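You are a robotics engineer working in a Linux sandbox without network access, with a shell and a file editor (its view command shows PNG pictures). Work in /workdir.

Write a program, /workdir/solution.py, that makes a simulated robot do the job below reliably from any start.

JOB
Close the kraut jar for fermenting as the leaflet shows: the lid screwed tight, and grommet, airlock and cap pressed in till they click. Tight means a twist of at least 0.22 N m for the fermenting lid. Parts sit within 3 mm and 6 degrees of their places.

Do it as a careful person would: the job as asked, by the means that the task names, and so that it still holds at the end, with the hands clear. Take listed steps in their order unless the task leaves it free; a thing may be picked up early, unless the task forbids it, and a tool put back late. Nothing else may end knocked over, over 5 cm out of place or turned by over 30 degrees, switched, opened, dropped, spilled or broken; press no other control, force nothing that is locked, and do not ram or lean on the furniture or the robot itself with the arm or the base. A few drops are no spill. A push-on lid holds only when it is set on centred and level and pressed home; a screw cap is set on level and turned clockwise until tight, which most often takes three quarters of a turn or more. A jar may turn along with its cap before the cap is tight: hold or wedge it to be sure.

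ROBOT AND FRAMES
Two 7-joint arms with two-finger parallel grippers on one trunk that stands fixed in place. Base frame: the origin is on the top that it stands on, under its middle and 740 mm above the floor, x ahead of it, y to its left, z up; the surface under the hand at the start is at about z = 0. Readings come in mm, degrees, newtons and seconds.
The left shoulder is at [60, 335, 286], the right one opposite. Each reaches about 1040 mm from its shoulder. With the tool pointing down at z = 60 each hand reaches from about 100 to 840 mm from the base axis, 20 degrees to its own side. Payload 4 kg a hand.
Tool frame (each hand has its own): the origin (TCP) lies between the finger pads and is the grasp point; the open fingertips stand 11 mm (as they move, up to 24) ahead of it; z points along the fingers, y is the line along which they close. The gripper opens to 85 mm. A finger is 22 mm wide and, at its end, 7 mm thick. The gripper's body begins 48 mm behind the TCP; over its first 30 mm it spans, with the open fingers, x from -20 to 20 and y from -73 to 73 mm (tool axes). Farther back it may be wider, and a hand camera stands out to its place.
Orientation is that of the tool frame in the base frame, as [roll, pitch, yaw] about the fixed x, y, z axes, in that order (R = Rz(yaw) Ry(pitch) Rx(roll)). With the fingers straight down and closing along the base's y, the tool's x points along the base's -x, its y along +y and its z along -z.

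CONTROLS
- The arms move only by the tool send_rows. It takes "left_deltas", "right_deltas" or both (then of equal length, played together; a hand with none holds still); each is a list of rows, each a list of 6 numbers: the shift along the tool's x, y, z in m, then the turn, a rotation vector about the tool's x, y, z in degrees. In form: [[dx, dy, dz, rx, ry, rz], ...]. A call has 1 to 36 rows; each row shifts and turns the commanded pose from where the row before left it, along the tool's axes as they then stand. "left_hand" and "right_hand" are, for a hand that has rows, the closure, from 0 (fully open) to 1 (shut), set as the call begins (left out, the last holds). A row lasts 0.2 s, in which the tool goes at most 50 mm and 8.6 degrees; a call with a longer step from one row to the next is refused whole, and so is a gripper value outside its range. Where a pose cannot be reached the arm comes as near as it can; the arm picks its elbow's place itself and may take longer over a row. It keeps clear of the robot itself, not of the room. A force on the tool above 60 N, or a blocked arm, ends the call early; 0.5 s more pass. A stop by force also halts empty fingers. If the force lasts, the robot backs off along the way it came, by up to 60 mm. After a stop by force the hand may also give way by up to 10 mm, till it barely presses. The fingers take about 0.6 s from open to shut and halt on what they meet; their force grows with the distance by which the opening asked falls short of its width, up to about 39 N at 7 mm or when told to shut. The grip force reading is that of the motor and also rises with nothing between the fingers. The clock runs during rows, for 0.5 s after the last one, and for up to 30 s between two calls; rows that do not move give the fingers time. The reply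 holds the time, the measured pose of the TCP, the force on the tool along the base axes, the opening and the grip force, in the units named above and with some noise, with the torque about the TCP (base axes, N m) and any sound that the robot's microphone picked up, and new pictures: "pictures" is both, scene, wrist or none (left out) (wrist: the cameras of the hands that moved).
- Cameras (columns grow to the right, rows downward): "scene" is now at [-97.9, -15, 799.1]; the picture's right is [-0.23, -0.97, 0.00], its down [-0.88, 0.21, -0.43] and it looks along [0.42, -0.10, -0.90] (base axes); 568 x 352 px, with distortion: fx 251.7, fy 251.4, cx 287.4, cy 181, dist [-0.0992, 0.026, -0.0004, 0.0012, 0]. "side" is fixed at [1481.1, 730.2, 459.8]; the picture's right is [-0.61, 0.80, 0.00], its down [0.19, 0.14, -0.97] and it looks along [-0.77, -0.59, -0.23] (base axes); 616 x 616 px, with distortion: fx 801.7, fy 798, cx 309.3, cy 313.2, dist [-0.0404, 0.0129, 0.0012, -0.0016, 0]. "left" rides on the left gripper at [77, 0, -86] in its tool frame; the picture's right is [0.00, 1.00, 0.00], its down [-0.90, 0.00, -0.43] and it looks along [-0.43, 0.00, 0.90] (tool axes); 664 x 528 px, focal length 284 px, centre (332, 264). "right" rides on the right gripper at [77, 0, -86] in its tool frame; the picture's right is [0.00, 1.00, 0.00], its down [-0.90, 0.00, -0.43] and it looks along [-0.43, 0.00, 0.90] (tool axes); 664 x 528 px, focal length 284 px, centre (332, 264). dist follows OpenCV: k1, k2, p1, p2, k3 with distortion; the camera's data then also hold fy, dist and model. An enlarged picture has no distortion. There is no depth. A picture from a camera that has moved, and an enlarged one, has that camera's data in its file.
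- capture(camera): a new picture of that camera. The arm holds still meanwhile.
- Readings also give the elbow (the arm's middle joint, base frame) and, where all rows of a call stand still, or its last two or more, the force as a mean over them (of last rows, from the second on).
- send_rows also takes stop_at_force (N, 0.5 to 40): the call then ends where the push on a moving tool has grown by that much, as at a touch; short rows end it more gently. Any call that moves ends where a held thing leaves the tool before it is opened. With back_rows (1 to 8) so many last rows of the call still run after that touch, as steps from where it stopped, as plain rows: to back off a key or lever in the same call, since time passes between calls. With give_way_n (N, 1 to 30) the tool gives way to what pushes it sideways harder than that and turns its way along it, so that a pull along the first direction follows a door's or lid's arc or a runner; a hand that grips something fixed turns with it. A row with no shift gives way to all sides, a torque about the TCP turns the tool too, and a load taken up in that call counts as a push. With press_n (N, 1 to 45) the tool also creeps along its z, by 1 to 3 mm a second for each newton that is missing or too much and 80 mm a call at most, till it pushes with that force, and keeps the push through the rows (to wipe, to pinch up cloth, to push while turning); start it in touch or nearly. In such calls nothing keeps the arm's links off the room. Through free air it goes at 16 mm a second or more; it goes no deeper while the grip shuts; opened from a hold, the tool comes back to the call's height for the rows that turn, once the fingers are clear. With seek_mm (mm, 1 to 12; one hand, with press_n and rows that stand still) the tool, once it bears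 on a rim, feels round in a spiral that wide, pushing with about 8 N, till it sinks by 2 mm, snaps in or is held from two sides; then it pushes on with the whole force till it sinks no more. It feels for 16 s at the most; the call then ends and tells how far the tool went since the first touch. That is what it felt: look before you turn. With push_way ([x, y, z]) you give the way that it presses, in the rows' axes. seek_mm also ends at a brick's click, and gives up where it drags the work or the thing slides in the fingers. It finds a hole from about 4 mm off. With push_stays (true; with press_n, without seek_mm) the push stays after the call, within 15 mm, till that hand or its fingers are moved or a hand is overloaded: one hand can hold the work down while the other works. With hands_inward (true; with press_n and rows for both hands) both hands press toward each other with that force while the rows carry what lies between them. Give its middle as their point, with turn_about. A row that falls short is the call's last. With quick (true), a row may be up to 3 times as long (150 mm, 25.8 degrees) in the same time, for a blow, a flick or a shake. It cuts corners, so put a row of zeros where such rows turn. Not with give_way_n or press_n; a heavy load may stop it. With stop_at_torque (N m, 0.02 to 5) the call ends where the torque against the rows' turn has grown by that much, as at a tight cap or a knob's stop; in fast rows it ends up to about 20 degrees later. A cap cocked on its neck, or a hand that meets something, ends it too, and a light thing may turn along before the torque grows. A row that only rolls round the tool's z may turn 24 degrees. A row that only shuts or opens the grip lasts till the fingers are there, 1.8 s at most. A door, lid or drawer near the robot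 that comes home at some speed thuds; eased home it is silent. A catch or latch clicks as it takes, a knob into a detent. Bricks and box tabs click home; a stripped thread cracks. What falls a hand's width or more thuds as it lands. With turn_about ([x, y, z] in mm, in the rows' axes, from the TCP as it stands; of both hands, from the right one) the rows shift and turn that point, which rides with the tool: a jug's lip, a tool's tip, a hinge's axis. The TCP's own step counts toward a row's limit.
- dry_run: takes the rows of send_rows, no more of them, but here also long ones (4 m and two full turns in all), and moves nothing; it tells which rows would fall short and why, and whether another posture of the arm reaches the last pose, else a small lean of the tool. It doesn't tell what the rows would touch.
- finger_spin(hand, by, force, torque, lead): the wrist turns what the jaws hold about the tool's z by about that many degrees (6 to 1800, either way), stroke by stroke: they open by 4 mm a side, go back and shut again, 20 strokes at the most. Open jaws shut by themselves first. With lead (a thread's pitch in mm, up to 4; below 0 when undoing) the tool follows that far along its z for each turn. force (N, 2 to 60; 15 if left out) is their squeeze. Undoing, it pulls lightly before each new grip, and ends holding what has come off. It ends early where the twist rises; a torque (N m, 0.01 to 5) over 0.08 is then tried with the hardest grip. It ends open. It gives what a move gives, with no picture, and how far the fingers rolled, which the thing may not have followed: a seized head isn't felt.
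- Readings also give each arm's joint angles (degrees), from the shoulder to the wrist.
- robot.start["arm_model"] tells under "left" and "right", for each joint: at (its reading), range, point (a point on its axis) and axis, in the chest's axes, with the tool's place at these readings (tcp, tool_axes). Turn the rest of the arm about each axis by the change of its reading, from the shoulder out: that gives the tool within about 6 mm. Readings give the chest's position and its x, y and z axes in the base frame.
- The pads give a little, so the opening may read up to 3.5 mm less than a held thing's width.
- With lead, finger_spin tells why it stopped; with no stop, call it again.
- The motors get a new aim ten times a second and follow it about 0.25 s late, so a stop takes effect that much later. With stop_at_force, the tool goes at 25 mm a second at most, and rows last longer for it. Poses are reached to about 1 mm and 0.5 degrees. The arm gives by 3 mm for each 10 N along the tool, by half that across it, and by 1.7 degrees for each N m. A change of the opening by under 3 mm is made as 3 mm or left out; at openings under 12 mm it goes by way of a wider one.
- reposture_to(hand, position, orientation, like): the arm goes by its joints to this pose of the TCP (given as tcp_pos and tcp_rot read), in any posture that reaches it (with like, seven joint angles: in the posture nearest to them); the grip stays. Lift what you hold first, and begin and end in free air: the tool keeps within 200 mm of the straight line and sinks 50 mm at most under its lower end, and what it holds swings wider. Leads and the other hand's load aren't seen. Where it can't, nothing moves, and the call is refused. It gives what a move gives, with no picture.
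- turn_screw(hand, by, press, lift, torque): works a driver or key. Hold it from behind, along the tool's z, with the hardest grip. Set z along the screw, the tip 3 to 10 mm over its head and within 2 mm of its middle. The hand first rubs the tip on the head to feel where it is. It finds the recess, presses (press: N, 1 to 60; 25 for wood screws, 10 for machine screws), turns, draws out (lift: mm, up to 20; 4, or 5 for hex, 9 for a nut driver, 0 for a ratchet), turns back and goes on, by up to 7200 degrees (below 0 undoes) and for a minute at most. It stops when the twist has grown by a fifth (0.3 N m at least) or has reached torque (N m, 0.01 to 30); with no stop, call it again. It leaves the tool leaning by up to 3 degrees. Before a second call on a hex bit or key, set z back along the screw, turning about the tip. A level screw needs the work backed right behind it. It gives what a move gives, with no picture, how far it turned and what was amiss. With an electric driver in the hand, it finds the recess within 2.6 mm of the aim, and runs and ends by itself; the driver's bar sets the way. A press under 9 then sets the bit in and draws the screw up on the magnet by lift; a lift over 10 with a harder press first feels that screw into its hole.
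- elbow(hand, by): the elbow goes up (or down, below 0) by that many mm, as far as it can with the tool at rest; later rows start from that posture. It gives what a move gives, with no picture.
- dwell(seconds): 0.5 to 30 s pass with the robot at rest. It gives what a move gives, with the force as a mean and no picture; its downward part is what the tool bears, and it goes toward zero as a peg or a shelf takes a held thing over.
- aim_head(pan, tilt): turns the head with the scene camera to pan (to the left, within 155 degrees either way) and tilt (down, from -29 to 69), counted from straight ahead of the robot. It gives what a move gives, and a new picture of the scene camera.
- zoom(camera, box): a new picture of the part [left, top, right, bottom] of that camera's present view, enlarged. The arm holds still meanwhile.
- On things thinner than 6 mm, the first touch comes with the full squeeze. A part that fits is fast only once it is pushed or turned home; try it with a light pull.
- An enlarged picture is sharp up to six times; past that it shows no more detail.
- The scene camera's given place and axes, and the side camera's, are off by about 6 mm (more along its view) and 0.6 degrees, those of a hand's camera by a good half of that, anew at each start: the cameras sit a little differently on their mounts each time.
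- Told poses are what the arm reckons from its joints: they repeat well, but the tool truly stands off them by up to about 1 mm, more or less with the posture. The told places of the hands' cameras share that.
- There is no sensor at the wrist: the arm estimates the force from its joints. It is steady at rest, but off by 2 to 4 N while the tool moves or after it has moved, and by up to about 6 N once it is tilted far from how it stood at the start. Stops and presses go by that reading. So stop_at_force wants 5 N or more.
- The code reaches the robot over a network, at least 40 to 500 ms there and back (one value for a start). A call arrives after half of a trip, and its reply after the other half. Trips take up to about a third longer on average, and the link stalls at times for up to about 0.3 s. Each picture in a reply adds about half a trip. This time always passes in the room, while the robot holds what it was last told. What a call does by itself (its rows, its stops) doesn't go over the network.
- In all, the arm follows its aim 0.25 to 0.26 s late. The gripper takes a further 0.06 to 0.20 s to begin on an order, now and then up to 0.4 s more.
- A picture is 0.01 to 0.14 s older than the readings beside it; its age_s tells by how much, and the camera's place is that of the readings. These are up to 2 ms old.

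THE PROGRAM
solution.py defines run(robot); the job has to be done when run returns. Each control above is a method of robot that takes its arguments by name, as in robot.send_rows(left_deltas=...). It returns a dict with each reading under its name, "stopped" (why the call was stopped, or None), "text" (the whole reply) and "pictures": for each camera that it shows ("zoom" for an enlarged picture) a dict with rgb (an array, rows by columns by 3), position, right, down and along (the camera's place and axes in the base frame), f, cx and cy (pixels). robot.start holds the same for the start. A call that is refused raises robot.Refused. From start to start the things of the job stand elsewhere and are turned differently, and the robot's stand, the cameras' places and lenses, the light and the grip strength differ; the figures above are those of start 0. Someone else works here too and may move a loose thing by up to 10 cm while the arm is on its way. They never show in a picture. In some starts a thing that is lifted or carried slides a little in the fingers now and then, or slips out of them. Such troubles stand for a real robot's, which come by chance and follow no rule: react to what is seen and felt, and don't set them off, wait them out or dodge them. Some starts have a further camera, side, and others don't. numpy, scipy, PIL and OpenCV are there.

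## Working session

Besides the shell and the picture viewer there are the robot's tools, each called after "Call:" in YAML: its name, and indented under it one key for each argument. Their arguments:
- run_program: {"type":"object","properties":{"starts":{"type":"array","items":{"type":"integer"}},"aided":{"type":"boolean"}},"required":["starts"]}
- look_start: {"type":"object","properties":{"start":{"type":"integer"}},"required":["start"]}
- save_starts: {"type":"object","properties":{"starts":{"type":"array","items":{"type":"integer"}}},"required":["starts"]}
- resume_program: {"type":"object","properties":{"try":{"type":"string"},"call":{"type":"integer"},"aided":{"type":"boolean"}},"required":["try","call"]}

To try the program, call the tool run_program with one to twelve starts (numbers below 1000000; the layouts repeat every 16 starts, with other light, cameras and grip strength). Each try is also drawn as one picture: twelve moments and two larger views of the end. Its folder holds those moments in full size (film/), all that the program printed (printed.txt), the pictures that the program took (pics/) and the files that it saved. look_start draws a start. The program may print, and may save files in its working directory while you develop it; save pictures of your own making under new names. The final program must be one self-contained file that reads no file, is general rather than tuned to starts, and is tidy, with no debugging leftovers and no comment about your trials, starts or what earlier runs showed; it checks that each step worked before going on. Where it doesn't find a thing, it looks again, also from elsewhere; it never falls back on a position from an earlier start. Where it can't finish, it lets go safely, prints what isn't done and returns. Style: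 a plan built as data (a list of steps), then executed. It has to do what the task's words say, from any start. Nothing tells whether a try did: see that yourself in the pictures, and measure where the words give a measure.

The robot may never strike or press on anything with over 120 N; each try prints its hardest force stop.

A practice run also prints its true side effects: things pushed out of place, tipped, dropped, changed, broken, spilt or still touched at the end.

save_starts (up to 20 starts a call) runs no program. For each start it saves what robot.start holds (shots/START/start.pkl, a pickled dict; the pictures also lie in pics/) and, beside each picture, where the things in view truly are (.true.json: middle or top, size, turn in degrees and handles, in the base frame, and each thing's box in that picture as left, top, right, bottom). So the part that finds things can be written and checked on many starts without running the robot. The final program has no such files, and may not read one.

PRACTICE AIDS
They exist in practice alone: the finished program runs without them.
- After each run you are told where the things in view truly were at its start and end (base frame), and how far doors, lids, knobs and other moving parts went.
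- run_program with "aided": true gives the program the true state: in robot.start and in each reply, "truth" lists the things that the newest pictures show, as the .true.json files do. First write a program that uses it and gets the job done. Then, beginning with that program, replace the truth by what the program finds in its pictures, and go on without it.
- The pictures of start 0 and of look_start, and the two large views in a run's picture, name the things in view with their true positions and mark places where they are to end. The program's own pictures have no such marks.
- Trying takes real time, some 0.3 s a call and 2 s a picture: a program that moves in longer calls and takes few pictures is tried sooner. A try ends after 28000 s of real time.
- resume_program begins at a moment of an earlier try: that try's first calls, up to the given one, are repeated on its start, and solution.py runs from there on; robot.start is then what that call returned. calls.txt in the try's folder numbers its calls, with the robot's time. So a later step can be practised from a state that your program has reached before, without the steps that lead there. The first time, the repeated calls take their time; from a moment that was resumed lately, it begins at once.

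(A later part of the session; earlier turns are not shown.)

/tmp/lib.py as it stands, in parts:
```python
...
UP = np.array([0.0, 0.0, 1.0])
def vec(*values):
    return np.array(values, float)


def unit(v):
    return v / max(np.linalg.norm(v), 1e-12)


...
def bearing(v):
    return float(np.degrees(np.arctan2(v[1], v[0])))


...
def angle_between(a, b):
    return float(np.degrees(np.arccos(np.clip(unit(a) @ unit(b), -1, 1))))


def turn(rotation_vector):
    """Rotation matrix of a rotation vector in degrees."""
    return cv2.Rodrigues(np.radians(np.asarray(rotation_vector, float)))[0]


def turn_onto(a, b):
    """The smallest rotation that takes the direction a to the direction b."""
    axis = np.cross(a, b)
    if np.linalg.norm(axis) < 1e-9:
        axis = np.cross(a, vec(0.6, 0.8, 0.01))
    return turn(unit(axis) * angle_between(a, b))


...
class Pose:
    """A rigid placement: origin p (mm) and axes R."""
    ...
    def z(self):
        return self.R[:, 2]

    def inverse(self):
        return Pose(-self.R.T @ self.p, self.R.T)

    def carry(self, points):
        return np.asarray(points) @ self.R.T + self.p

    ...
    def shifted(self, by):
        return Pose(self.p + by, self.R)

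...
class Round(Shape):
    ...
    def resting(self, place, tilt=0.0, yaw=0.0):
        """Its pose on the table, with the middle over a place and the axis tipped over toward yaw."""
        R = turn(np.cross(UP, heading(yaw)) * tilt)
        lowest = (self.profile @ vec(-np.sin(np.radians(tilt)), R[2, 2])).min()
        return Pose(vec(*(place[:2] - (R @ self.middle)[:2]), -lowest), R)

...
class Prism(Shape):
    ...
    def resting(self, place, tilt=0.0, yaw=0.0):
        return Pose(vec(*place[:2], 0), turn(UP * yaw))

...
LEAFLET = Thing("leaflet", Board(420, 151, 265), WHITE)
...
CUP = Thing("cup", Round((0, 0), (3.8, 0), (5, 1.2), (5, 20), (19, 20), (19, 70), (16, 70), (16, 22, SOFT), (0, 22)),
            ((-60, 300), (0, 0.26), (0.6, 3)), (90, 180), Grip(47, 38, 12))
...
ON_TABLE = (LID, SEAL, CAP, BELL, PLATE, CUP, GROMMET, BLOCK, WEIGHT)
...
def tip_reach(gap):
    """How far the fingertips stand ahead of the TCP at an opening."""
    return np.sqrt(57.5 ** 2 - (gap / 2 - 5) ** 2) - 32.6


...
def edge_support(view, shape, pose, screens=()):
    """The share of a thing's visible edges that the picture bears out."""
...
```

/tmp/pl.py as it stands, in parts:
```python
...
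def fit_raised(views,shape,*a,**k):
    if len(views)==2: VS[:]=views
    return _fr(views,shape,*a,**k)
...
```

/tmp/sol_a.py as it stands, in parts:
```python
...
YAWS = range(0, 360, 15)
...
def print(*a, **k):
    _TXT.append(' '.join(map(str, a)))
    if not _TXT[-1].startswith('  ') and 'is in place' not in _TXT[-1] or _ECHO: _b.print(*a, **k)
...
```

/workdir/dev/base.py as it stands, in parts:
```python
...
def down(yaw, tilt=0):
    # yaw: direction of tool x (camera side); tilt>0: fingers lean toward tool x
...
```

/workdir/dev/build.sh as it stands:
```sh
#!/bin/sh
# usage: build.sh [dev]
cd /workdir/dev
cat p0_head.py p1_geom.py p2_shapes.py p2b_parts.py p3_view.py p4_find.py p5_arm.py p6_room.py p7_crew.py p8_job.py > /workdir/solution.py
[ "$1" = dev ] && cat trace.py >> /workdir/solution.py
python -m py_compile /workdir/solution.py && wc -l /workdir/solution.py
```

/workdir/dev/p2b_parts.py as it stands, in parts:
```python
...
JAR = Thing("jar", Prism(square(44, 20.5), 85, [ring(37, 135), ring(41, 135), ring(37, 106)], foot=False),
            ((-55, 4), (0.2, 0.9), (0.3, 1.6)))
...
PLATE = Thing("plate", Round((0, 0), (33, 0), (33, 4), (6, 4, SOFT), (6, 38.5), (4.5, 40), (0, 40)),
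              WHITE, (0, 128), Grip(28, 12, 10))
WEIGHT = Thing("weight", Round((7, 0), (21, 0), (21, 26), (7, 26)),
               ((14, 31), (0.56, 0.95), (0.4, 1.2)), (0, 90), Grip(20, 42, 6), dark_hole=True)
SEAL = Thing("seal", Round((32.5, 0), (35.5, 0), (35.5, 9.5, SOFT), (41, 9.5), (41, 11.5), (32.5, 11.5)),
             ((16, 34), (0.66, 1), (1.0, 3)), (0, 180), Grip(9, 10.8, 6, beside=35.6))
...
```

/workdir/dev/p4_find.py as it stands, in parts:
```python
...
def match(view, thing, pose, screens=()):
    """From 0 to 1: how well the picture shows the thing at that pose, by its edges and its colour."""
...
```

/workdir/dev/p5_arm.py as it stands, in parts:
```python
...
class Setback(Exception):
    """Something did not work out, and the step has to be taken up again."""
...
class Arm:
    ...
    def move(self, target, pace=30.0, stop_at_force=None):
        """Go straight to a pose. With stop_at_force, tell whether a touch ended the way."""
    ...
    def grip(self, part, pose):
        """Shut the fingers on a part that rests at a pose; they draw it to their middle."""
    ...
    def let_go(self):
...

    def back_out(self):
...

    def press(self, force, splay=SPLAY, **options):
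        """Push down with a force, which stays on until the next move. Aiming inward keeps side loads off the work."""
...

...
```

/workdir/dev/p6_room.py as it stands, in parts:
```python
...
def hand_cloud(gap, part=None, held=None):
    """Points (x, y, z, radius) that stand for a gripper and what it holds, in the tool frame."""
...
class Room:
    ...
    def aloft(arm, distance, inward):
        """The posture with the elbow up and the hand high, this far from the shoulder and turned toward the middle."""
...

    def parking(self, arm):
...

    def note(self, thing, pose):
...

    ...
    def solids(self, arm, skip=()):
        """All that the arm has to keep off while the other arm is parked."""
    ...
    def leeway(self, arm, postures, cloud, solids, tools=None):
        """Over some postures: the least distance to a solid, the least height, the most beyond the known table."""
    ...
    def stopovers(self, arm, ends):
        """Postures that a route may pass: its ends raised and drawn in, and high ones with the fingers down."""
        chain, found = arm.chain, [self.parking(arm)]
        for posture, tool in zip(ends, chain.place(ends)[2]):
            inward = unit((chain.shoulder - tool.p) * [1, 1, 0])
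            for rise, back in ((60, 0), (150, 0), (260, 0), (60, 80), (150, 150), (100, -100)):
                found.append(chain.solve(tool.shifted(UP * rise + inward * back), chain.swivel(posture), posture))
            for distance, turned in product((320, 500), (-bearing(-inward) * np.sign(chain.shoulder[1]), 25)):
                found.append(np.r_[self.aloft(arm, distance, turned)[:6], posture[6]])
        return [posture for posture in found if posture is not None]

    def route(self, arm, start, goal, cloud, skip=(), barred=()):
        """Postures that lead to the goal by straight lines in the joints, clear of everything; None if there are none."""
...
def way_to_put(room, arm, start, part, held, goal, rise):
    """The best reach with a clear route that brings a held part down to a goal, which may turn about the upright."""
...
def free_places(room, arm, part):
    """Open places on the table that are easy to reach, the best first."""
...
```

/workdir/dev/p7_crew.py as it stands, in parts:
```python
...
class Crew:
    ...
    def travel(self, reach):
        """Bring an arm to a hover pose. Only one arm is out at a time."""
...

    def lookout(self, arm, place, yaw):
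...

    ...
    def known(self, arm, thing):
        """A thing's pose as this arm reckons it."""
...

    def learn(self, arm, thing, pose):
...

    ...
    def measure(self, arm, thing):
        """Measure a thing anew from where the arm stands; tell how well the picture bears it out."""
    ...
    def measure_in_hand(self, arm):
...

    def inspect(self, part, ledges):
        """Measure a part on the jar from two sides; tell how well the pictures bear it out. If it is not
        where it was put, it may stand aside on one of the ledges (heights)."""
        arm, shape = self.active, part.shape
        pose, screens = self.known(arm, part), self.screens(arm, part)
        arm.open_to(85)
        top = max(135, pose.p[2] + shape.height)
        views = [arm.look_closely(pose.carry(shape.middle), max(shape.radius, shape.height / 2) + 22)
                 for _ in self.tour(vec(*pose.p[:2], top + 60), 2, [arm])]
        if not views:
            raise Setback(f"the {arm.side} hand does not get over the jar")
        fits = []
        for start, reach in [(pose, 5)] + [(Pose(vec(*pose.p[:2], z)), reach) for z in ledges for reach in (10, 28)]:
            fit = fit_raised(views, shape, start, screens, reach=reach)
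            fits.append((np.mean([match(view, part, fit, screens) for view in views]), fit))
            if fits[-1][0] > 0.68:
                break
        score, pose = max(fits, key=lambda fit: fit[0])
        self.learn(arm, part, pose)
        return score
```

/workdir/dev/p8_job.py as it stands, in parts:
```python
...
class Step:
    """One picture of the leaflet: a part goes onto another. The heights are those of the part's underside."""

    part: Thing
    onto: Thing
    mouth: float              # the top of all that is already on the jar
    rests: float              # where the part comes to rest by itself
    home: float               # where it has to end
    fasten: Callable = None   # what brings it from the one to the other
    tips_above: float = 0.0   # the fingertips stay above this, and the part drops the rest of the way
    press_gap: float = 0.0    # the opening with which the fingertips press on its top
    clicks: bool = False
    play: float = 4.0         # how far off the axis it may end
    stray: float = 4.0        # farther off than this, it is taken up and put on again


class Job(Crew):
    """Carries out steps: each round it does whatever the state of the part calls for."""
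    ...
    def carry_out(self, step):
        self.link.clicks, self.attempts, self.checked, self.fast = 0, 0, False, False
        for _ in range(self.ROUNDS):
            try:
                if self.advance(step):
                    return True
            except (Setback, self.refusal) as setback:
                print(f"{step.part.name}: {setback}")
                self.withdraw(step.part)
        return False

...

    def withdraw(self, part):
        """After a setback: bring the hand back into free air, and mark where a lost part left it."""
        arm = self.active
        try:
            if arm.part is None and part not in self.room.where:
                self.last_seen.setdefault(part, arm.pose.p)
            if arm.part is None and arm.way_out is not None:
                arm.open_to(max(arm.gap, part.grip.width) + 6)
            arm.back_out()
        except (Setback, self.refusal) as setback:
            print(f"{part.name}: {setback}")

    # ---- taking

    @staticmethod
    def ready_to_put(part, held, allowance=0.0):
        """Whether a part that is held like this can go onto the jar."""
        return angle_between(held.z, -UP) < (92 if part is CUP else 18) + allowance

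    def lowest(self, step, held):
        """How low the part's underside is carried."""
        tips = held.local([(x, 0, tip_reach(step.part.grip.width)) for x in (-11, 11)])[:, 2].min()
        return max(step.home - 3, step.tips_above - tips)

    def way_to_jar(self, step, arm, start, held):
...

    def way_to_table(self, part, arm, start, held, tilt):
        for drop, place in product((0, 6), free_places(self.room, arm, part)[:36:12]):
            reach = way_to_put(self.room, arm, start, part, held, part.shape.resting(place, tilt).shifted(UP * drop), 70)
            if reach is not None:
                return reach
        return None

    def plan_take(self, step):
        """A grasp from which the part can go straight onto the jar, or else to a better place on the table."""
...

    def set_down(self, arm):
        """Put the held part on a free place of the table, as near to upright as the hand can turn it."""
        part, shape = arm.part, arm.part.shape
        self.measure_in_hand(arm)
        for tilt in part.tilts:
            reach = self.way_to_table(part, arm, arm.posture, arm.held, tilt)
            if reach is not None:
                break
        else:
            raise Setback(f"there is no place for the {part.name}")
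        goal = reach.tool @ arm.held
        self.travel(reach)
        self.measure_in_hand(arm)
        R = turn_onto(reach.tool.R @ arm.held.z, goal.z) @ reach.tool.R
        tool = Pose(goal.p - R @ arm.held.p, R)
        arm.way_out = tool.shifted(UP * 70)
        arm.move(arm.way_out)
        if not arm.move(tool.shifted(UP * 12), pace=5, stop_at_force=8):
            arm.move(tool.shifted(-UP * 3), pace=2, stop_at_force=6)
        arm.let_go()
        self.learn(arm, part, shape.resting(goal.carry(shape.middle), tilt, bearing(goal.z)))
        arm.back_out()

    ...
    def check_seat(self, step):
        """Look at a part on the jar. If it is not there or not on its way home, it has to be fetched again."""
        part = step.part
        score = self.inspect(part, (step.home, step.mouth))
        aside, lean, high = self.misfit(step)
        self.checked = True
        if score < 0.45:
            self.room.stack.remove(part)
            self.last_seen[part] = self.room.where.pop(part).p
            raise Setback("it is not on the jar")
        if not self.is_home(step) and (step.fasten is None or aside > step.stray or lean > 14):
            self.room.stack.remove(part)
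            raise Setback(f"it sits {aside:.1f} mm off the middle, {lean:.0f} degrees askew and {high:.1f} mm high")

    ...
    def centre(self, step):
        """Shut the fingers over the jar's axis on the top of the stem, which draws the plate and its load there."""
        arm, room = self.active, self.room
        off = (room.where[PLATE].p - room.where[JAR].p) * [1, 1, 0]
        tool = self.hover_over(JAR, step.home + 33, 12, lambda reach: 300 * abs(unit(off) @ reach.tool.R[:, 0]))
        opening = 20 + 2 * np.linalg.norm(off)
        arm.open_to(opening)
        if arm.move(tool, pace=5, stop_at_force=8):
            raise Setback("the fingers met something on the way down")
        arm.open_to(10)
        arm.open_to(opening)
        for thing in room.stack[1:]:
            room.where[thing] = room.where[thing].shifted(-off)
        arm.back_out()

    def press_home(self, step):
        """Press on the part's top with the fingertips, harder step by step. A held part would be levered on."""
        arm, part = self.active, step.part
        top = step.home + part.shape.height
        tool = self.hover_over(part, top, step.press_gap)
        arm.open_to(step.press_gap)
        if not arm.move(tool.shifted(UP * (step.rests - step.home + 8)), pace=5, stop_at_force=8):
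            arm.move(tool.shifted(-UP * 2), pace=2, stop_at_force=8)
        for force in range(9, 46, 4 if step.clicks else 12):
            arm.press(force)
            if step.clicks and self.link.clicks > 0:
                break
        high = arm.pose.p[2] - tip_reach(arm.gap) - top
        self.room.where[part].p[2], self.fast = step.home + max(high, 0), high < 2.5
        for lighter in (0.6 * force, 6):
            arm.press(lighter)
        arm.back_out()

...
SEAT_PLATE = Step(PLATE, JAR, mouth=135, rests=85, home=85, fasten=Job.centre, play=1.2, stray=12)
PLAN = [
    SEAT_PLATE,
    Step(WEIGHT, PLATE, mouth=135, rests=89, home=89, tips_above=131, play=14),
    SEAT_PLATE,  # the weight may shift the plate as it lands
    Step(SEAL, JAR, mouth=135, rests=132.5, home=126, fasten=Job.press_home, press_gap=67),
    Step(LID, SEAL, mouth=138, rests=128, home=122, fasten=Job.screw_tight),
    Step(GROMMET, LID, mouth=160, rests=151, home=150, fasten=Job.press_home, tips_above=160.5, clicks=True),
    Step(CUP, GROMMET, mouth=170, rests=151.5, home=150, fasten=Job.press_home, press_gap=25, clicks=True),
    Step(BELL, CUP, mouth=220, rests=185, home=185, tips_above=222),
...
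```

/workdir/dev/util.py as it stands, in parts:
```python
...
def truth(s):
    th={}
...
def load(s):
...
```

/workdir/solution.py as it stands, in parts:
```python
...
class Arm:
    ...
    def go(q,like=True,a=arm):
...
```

```bash
cd /workdir/dev; python - <<'EOF'
import re
s=open('p8_job.py').read()
def rep(a,b):
    global s
    assert s.count(a)==1,(s.count(a),a)
    s=s.replace(a,b)
rep("""    clicks: bool = False
""","""    clicks: bool = False
    seek: float = 0.0         # how widely it may feel about for its hole
""")
rep("self.withdraw(step.part)","self.withdraw(step)")
rep('''    def withdraw(self, part):
        """After a setback: bring the hand back into free air, and mark where a lost part left it."""
        arm = self.active
        try:
            if arm.part is None and part not in self.room.where:
                self.last_seen.setdefault(part, arm.pose.p)
''','''    def withdraw(self, step):
        """After a setback: bring the hand back into free air, and mark where a lost part left it."""
        arm, part = self.active, step.part
        try:
            if arm.part is None and part not in self.room.where and part not in self.last_seen:
                self.last_seen[part] = arm.pose.p
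                if np.linalg.norm((arm.pose.p - self.room.where[JAR].p)[:2]) < 110:
                    self.expect_on_jar(step)
''')
rep('''    # ---- taking
''','''    def expect_on_jar(self, step):
        self.room.where[step.part] = Pose(vec(*self.room.where[step.onto].p[:2], step.rests))
        self.room.stack.append(step.part)
        self.checked, self.fast = False, False

    # ---- taking
''')
rep('''        for drop, place in product((0, 6), free_places(self.room, arm, part)[:36:12]):
            reach = way_to_put(self.room, arm, start, part, held, part.shape.resting(place, tilt).shifted(UP * drop), 70)
''','''        hand_on_top = Pose(R=turn(-UP * bearing(held.R[2])))
        for drop, place in product((0, 6), free_places(self.room, arm, part)[:36:12]):
            goal = (part.shape.resting(place, tilt) @ hand_on_top).shifted(UP * drop)
            reach = way_to_put(self.room, arm, start, part, held, goal, 70)
''')
a=s.index("    @staticmethod\n    def upright_at"); b=s.index("    def set_down")
s=s[:a]+'''    def on_axis(self, arm, step, height):
        """The tool pose, near the present one, that holds the part upright over its seat with its underside at a height."""
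        R = turn_onto(arm.aim.R @ arm.held.z, UP) @ arm.aim.R
        return Pose(vec(*self.known(arm, step.onto).p[:2], height) - R @ arm.held.p, R)

    def deliver(self, arm, step):
        """Carry the held part over its seat and line it up there, till it stays put in the fingers."""
        part = step.part
        ready = self.misses < 2 and self.ready_to_put(part, arm.held, 8)
        reach = ready and self.way_to_jar(step, arm, arm.posture, arm.held)
        if not reach:
            return self.set_down(arm)
        self.travel(reach)
        arm.way_out = reach.hover
        self.measure_in_hand(arm)
        if step.onto is not JAR and self.ready_to_put(part, arm.held, 8):
            over = self.on_axis(arm, step, step.mouth + 25)
            arm.move(over.shifted(-60 * unit(over.R[:, 0] * [1, 1, 0])) if over.z[2] < -0.8 else over)
            self.measure(arm, step.onto)
        for _ in range(3):
            if not self.ready_to_put(part, arm.held, 8):
                return arm.back_out()
            arm.way_out, before = self.on_axis(arm, step, step.mouth + 45), arm.held
            arm.move(self.on_axis(arm, step, step.mouth + 22))
            arm.move(self.on_axis(arm, step, step.mouth + 8), pace=5, stop_at_force=8)
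            self.measure_in_hand(arm)
            if np.linalg.norm(arm.held.p - before.p) < 1.5 and angle_between(arm.held.z, before.z) < 2.5:
                break
        self.insert(arm, step)

    def insert(self, arm, step):
        """Lower the held part along the axis till it rests, push it on its way, and let go."""
        def stands_high(by):
            return touched and (arm.pose @ arm.held).p[2] > max(lowest, step.rests) + by

        lowest = self.lowest(step, arm.held)
        arm.move(self.on_axis(arm, step, step.mouth + 6), pace=2, stop_at_force=8)
        touched = arm.move(self.on_axis(arm, step, lowest), pace=2, stop_at_force=6)
        for _ in range(3):
            if step.clicks and stands_high(2):
                arm.press(9, splay=0)
        if step.seek and stands_high(step.mouth - step.rests - 2.5):
            arm.press(9, splay=0, seek_mm=step.seek)
        if stands_high(4):
            self.misses += 1
            raise Setback("it stands on a rim")
        arm.let_go()
        self.expect_on_jar(step)
        arm.back_out()

'''+s[b:]
rep('''        self.checked = True
        if score < 0.45:
''','''        self.checked = True
        if part is not self.room.stack[-1]:
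            return
        if score < 0.45:
''')
rep("opening = 20 + 2 * np.linalg.norm(off)","opening = 17 + 2 * np.linalg.norm(off)")
rep('''        for thing in room.stack[1:]:
            room.where''','''        for thing in {PLATE, WEIGHT} & set(room.stack):
            room.where''')
rep('''        for force in range(9, 46, 4 if step.clicks else 12):
            arm.press(force)
            if step.clicks and self.link.clicks > 0:
                break
        high = arm.pose.p[2] - tip_reach(arm.gap) - top
''','''        high = np.inf
        for force in range(9, 46, 4 if step.clicks else 9):
            arm.press(force)
            was_down, high = high < 1, arm.pose.p[2] - tip_reach(arm.gap) - top
            if self.link.clicks > 0 if step.clicks else was_down:
                break
''')
rep('''    SEAT_PLATE,  # the weight may shift the plate as it lands
    Step(SEAL, JAR, mouth=135, rests=132.5, home=126, fasten=Job.press_home, press_gap=67),
''','''    SEAT_PLATE,  # the weight may shift the plate as it lands
    Step(SEAL, JAR, mouth=135, rests=132.5, home=126, fasten=Job.press_home, press_gap=67),
    SEAT_PLATE,  # and so may the press on the seal
''')
rep("tips_above=160.5, clicks=True)","tips_above=160.5, clicks=True, seek=4)")
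rep("press_gap=25, clicks=True)","press_gap=25, clicks=True, seek=4)")
open('p8_job.py','w').write(s)

s=open('p7_crew.py').read()
rep('''        fits = []
        for start, reach in [(pose, 5)] + [(Pose(vec(*pose.p[:2], z)), reach) for z in ledges for reach in (10, 28)]:
            fit = fit_raised(views, shape, start, screens, reach=reach)
            fits.append((np.mean([match(view, part, fit, screens) for view in views]), fit))
            if fits[-1][0] > 0.68:
                break
        score, pose = max(fits, key=lambda fit: fit[0])
        self.learn(arm, part, pose)
        return score
''','''        fits, shaded = [], part is not self.room.stack[-1]
        for start, reach in [(pose, 5)] + [(Pose(vec(*pose.p[:2], z)), reach) for z in ledges for reach in (10, 28)]:
            fit = fit_raised(views, shape, start, screens, reach=reach)
            fits.append((np.mean([edge_support(view, shape, fit, screens) if shaded else match(view, part, fit, screens)
                                  for view in views]), fit))
            if fits[-1][0] > 0.68:
                break
        score, pose = max(fits, key=lambda fit: fit[0])
        if score > 0.45:
            self.learn(arm, part, pose)
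        return score
''')
open('p7_crew.py','w').write(s)
EOF
cat trace.py; cat t7.py; cat hdr.py; ./build.sh dev
```

```text
# ===== DEV TRACE =====
import pickle as _pk, time as _tm, traceback as _tb
np.set_printoptions(precision=1, suppress=True, linewidth=200)
_run = run; _CAP = 650; _PICS = 45
import builtins as _b
_TXT = []
def print(*a, **k):
    _TXT.append(' '.join(map(str, a)))
    if not _TXT[-1].startswith('  ') and 'is in place' not in _TXT[-1] or _ECHO: _b.print(*a, **k)
_ECHO = False
class _Rec:
    def __init__(s, robot):
        s.r, s.Refused, s.start, s.log, s.t = robot, robot.Refused, robot.start, [], 0
        s.log.append(('start', {}, s.pack(robot.start)))
    def pack(s, r):
        r = dict(r)
        r['pictures'] = {k: dict(p, rgb=None) for k, p in (r.get('pictures') or {}).items()}
        return r
    def __getattr__(s, name):
        def f(**k):
            if len(s.log) > _CAP or (name == 'capture' and sum(l[0] == 'capture' for l in s.log) > _PICS): raise RuntimeError('dev cap')
            try: r = getattr(s.r, name)(**k)
            except s.Refused as e:
                s.log.append((name, k, str(e))); print('   REFUSED', name, e); raise
            s.log.append((name, k, s.pack(r))); s.t = r.get('t', s.t)
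            h = k.get('hand') or ('left' if 'left_deltas' in k else 'right')
            if r.get('stopped') or r.get('heard') or 'press_n' in k or name == 'finger_spin':
                print('     #%d %s %s%s' % (len(s.log) - 1, name, 'press %s ' % k['press_n'] if 'press_n' in k else '', r[h + '_tcp_pos']), 'F', r[h + '_wrist_force'], 'gap', r[h + '_finger_gap'], r.get('heard') or '', r.get('fingers rolled') or '', str(r.get('stopped') or '')[:90])
            return r
        return f
_R = [None]
def _pp(p): return '%s tilt %.1f' % (p.p, angle_between(p.z, UP))
def _wrap(cls, name, after):
    f = getattr(cls, name)
    def g(self, *a, **k):
        r = f(self, *a, **k); after(self, r, *a, **k); return r
    setattr(cls, name, g)
def _say(*a): print('  #%d t%.0f' % (len(_R[0].log) - 1, _R[0].t), *a)
def _stock(s, r, *a):
    for th, p in s.room.where.items(): _say('stock', th.name, p.carry(th.shape.middle), round(bearing(p.z if abs(p.z[2]) < .9 else p.R[:, 0])))
    _say('offsets', [(a.side, s.offsets[a], a.mount.error) for a in s.arms])
_wrap(Crew, 'take_stock', _stock)
_m = Crew.measure
def _measure(s, arm, th):
    old = s.known(arm, th); r = _m(s, arm, th); _say('measure', arm.side, th.name, '%.2f' % r, _pp(s.known(arm, th)), 'change', s.known(arm, th).p - old.p); return r
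Crew.measure = _measure
_h = Crew.measure_in_hand
def _hand(s, arm):
    old = arm.held; r = _h(s, arm); _say('in hand', arm.part.name, '%.2f' % r, 'slid', arm.held.p - old.p, 'tipped', old.step_to(arm.held)[3:], 'gap', arm.gap); return r
Crew.measure_in_hand = _hand
_wrap(Crew, 'inspect', lambda s, r, part, *a: _say('inspect', part.name, '%.2f' % r, _pp(s.known(s.active, part)), 'from jar', (s.room.where[part].p - s.room.where[JAR].p)[:2]))
_wrap(Crew, 'make_sure', lambda s, r, th, m: _say('make sure', th.name, m, r and _pp(s.room.where[th])))
_wrap(Job, 'plan_take', lambda s, r, st: _say('plan', st.part.name, r.arm.side, 'cost %.0f lean %.0f open %.0f' % (r.cost, angle_between(r.tool.z, -UP), r.opening), r.posture.round()))
_wrap(Job, 'set_down', lambda s, r, arm: _say('set down'))
_wrap(Arm, 'grip', lambda s, r, part, pose: _say('grip', part.name, s.gap, s.reading('grip_force'), s.pose.p, s.held.p))
def run(robot):
    global _ECHO; _ECHO = type(robot).__name__ == 'Fake'
    rec = _R[0] = _Rec(robot); t0 = _tm.process_time()
    try: _run(rec)
    except Exception: _tb.print_exc(file=__import__('sys').stdout)
    finally:
        if type(robot).__name__ != 'Fake': _pk.dump(rec.log, open('rec.pkl', 'wb')); open('trace.txt', 'w').write('\n'.join(_TXT))
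        print('calls', len(rec.log), 'robot t', rec.t, 'cpu %.0f' % (_tm.process_time() - t0), 'heard', [(i, l[2]['heard']) for i, l in enumerate(rec.log) if isinstance(l[2], dict) and l[2].get('heard')])
exec(open('/workdir/dev/hdr.py').read())
class Fake:
    def __init__(s,n): s.start=pickle.load(open(f'/workdir/shots/{n}/start.pkl','rb'))
HOME=dict(plate=85,weight=116,seal=126,lid=122,grommet=150,cup=150,bell=200,cap=210.5)
def setq(arm,q): arm.link.readings[arm.side+'_joint angles']=q
for s in map(int,sys.argv[1:]):
    link=Link(Fake(s)); arms=[Arm(link,h) for h in('right','left')]; room=Room(arms); T=truth(s)
    for th in ON_TABLE+(JAR,):
        t=T[th.name]; room.note(th,th.shape.resting(np.array(t['centre']),th.tilts[0],t['yaw']-114.6*(th is CUP)))
    if 'leaflet' in T: t=T['leaflet']; room.note(LEAFLET,Pose([*t['centre'][:2],0],turn([0,0,t['yaw']]))@Pose((0,-95,0)))
    for a in arms: setq(a,room.parking(a)[1])
    print('==',s)
    J=room.where[JAR].p
    for th in (PLATE,WEIGHT,SEAL,LID,GROMMET,CUP,BELL,CAP):
        t0=time.time(); pose=room.where[th]; best=None
        for slack,leans,direct in ((18,(0,15,-15) if th is not CUP else (0,20,-20,40,-40),1),(18,(30,-30,45,-45),0),(8,(0,15,-15),1),(8,(30,-30,45,-45),0)):
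            W=ways_to_take(room,th,leans,slack)
            if th is CUP and direct: W=[w for w in W if (w.tool.inverse()@pose).z[2]<.1]
            for k,w in enumerate(W[:6]):
                held=w.tool.inverse()@pose
                if not room.route(w.arm,w.arm.posture,w.posture,hand_cloud(w.opening)): continue
                goal=Pose(J+UP*HOME[th.name]) if direct else th.shape.resting(free_places(room,w.arm,th)[0],th.tilts[0])
                p=way_to_put(room,w.arm,w.posture,th,held,goal,60)
                if p: best=w,p; break
            if best: break
        room.where[th]=Pose(J+UP*dict(HOME,weight=89,bell=185)[th.name]); room.stack.append(th)
        if not best: print('  ',th.name,'NO WAY'); continue
        a=w.arm; ln=angle_between(-UP,w.tool.z)
        if w.cost>22 or p.cost>15 or not direct or th is CUP or ln>1 or k: print('   %-8s %-5s #%d slack %d take %.0f lean %.0f put %.0f'%(th.name,a.side,k,slack,w.cost,ln,p.cost),'%.1fs'%(time.time()-t0),'' if direct else goal.p,p.posture.round() if th is CUP else '')
exec('\n'.join(open(f'/workdir/dev/{f}.py').read() for f in 'p0_head p1_geom p2_shapes p2b_parts p3_view p4_find p5_arm p6_room draw mont util'.split()))
SHAPES={t.name:t.shape for t in ON_TABLE+(JAR,)}
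1899 /workdir/solution.py
```

```bash
cd /workdir/dev
cat > t8.py <<'EOF'
exec(open('/workdir/dev/hdr.py').read())
exec(open('/workdir/dev/p7_crew.py').read()); exec(open('/workdir/dev/p8_job.py').read())
class Fake:
    Refused=KeyError
    def __init__(s,n): s.start=pickle.load(open(f'/workdir/shots/{n}/start.pkl','rb'))
def setq(arm,q): arm.link.readings[arm.side+'_joint angles']=q
def build(s):
    job=Job(Fake(s)); room=job.room; T=truth(s)
    for th in ON_TABLE+(JAR,):
        t=T[th.name]; room.note(th,th.shape.resting(np.array(t['centre']),th.tilts[0],t['yaw']-114.6*(th is CUP)))
    if 'leaflet' in T: t=T['leaflet']; room.note(LEAFLET,Pose([*t['centre'][:2],0],turn([0,0,t['yaw']]))@Pose((0,-95,0)))
    for a in job.arms:
        assert room.aloft(a,470,20) is not None
        setq(a,room.parking(a))
    return job
def simulate(job,step,log):
    room=job.room; th=step.part
    for n in range(4):
        try: r=job.plan_take(step)
        except Setback as e: log.append('%s NO WAY'%th.name); return
        a=r.arm; held=r.tool.inverse()@room.where[th]; setq(a,r.posture); del room.where[th]
        p=job.ready_to_put(th,held,8) and job.way_to_jar(step,a,r.posture,held)
        tag='%s:%s%.0f'%(th.name,a.side[0],r.cost)+('/l%.0f'%angle_between(r.tool.z,-UP) if angle_between(r.tool.z,-UP)>1 else '')+('/tight' if r.opening<th.grip.width+15 else '')
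        if p:
            setq(a,p.posture)
            if r.cost>22 or p.cost>15 or n or th is CUP: log.append(tag+'>%.0f'%p.cost)
            out=[job.lookout(a,vec(*room.where[JAR].p[:2],max(135,step.home+th.shape.height)+60),y) for y in YAWS[::2]]
            room.where[th]=Pose(room.where[JAR].p+UP*step.home); room.stack.append(th)
            if not any(o and room.route(a,a.posture,o.posture,hand_cloud(85)) for o in out): log.append('NO LOOKOUT')
            setq(a,room.parking(a)); return True
        for tilt in th.tilts:
            p=job.way_to_table(th,a,r.posture,held,tilt)
            if p: break
        else: log.append(tag+' NO PLACE'); return
        g=p.tool@held; room.where[th]=th.shape.resting(g.carry(th.shape.middle),tilt,bearing(g.z)); setq(a,p.posture)
        log.append(tag+' down(%d)'%tilt); setq(a,room.parking(a))
    log.append('%s LOOPS'%th.name)
if __name__=='__main__':
  for s in map(int,sys.argv[1:]):
    job=build(s); log=[]; t0=time.time()
    for step in PLAN:
        if step.part not in job.room.stack and not simulate(job,step,log):
            job.room.where[step.part]=Pose(job.room.where[JAR].p+UP*step.home); job.room.stack.append(step.part)
    print(s,'%.0fs'%(time.time()-t0),' '.join(log),flush=True)
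EOF
export OMP_NUM_THREADS=1; (python t8.py 0 1 2 3 4 5 6 7 > /tmp/a.txt 2>&1 & python t8.py 8 9 10 11 12 13 14 15 > /tmp/b.txt 2>&1; wait); cat /tmp/a.txt /tmp/b.txt
```

```text
0 12s cup:l2>26 bell:l26/l15>4
1 7s cup:r42/l22/tight>21 bell:r30/l15>4
2 9s weight:r25/l15>2 cup:r19>25 bell:r33/l15>3
3 10s lid:r26/l15>3 cup:r5>28 bell:r26/l15>4
4 8s cup:r23>26
5 11s weight:l23>2 grommet:l29/l15>2 cup:l9/l20>26
6 9s lid:r26/l15>3 cup:l49/l40>25
7 7s cup:l16>20 bell:r24/l15>4
8 6s cup:l2>21 bell:l24>1 cap:l22/l15>4
9 22s lid:r32/l30 down(0) lid:r16/l15>2 grommet:r40/l15>2 cup:r14>23 NO LOOKOUT cap:l32/l15>4
10 7s cup:l8>21
11 17s cup:l10>22 NO LOOKOUT
12 21s cup:l3>23 NO LOOKOUT
13 17s weight:l24>2 cup:r22>21 NO LOOKOUT
14 29s grommet:r74/l30 down(0) grommet:l7>2 cup:r3>35 NO LOOKOUT cap:l29/l15>4
15 19s grommet:r23/l15>3 cup:r3>24 NO LOOKOUT bell:l46/l15>4
```

```bash
cd /workdir/dev; cat > /tmp/dbg.py <<'EOF'
import sys
src=open('/workdir/dev/t8.py').read().split("if __name__")[0]; exec(src)
np.set_printoptions(precision=0,suppress=True,linewidth=200)
for s in map(int,sys.argv[1:]):
    job=build(s); room=job.room
    for st in PLAN:
        if st.part is CUP: break
        if st.part not in room.stack: room.where[st.part]=Pose(room.where[JAR].p+UP*st.home); room.stack.append(st.part)
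    r=job.plan_take(st); a=r.arm; held=r.tool.inverse()@room.where[CUP]; del room.where[CUP]
    p=job.way_to_jar(st,a,r.posture,held); setq(a,p.posture)
    room.where[CUP]=Pose(room.where[JAR].p+UP*st.home); room.stack.append(CUP)
    print(s,a.side,'jar',room.where[JAR].p,'q',p.posture,'hover',p.hover.p,'x',p.hover.R[:,0]*10,'z',p.hover.z*10)
    out=[job.lookout(a,vec(*room.where[JAR].p[:2],280),y) for y in YAWS[::2]]
    print(' lookouts',sum(o is not None for o in out),'leeway',np.array(room.leeway(a,[p.posture],hand_cloud(85),room.solids(a))))
    for g in (48,85): print(' to park',g,room.route(a,p.posture,room.parking(a),hand_cloud(g)) is not None)
    print(' from park',[room.route(a,room.parking(a),o.posture,hand_cloud(85)) is not None for o in out if o])
    nodes=room.stopovers(a,[p.posture,room.parking(a)])
    for n in nodes[:11]:
        c=int((np.abs(n-p.posture)/(4,4,4,4,6,6,12)).max())+2
        print('   ',n,np.array(room.leeway(a,np.linspace(p.posture,n,c),hand_cloud(85),room.solids(a))))
EOF
python /tmp/dbg.py 9 11
```

```text
9 right jar [438. -10.   0.] q [  80.   50.   -0.  108. -100.  -94.   21.] hover [428.  -6. 262.] x [ 0. -0. 10.] z [ 9. -4. -0.]
 lookouts 12 leeway [ 39. 202.   2.]
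 to park 48 True
 to park 85 True
 from park [True, True, True, True, True, True, True, True, True, True, True, True]
    [10. -9. -0. 98. -0. 92. -0.] [ -5. 197. 127.]
    [ 80.  43.  -0. 108. -99. -95.  29.] [ 39. 202.   8.]
    [ 80.  32.  -0. 104. -98. -97.  43.] [ 39. 202.  17.]
    [ 80.  23.  -0.  96. -95. -99.  61.] [ 39. 202.  27.]
    [  87.   39.   -0.  119. -107.  -97.   21.] [ 32. 202.  26.]
    [  96.   23.   -0.  124. -113. -104.   31.] [-19. 202.  47.]
    [ 73.  45.  -0.  89. -93. -93.  45.] [-16. 202.   3.]
    [42.  1. -0. 89. -0. 91. 21.] [-67. 193. 134.]
    [25.  1. -0. 89. -0. 91. 21.] [ -4. 193. 119.]
    [42. 27. -0. 55. -0. 99. 21.] [-68. 178. 221.]
    [25. 27. -0. 55. -0. 99. 21.] [-10. 178. 206.]
11 left jar [438. -10.   0.] q [ 81.  48.   0. 120. -88. -89.  13.] hover [427. -11. 262.] x [ 0.  0. 10.] z [10.  1. -0.]
 lookouts 12 leeway [ 39. 202.   7.]
 to park 48 True
 to park 85 True
 from park [True, True, True, True, True, True, True, True, True, True, True, True]
    [10. -9.  0. 98. -0. 92.  0.] [-20. 189. 127.]
    [ 81.  39.  -0. 119. -88. -89.  22.] [ 39. 202.  14.]
    [ 81.  27.  -0. 116. -88. -89.  37.] [ 39. 202.  25.]
    [ 81.  16.  -0. 106. -89. -88.  58.] [ 39. 202.  36.]
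    [ 90.  36.  -0. 130. -96. -92.  14.] [  4. 202.  33.]
    [ 100.   18.   -0.  134. -105.  -98.   28.] [-16. 202.  57.]
    [ 73.  40.  -0. 102. -82. -84.  38.] [ 27. 202.   7.]
    [43.  1.  0. 89. -0. 91. 13.] [-40. 183.  61.]
    [25.  1.  0. 89. -0. 91. 13.] [-17. 183.  63.]
    [43. 27.  0. 54. -0. 99. 13.] [-65. 165.  20.]
    [25. 27.  0. 54. -0. 99. 13.] [-17. 165.  46.]
```

```bash
cd /workdir/dev; python - <<'EOF'
s=open('p6_room.py').read()
a='''        """Postures that a route may pass: its ends raised and drawn in, and high ones with the fingers down."""
        chain, found = arm.chain, [self.parking(arm)]
        for posture, tool in zip(ends, chain.place(ends)[2]):
'''
b='''        """Postures that a route may pass: its ends and the parking posture, raised and drawn in, and other high ones."""
        chain, found = arm.chain, [self.parking(arm)]
        for posture, tool in zip(ends + found, chain.place(ends + found)[2]):
'''
assert a in s; open('p6_room.py','w').write(s.replace(a,b))
EOF
export OMP_NUM_THREADS=1; (python t8.py 9 11 12 > /tmp/a.txt 2>&1 & python t8.py 13 14 15 > /tmp/b.txt 2>&1; wait); cat /tmp/a.txt /tmp/b.txt
```

```text
9 11s lid:r32/l30 down(0) lid:r16/l15>2 grommet:r40/l15>2 cup:r14>23 cap:l32/l15>4
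11 8s cup:l10>22
12 11s cup:l3>23
13 8s weight:l24>2 cup:r22>21
14 20s grommet:r74/l30 down(0) grommet:l7>2 cup:r3>23 cap:l29/l15>4
15 9s grommet:r23/l15>3 cup:r3>24 bell:l46/l15>4
```

```bash
cd /workdir/dev; grep -n "ends + found" p6_room.py; ./build.sh dev
```

```text
164:        for posture, tool in zip(ends + found, chain.place(ends + found)[2]):
1899 /workdir/solution.py
```

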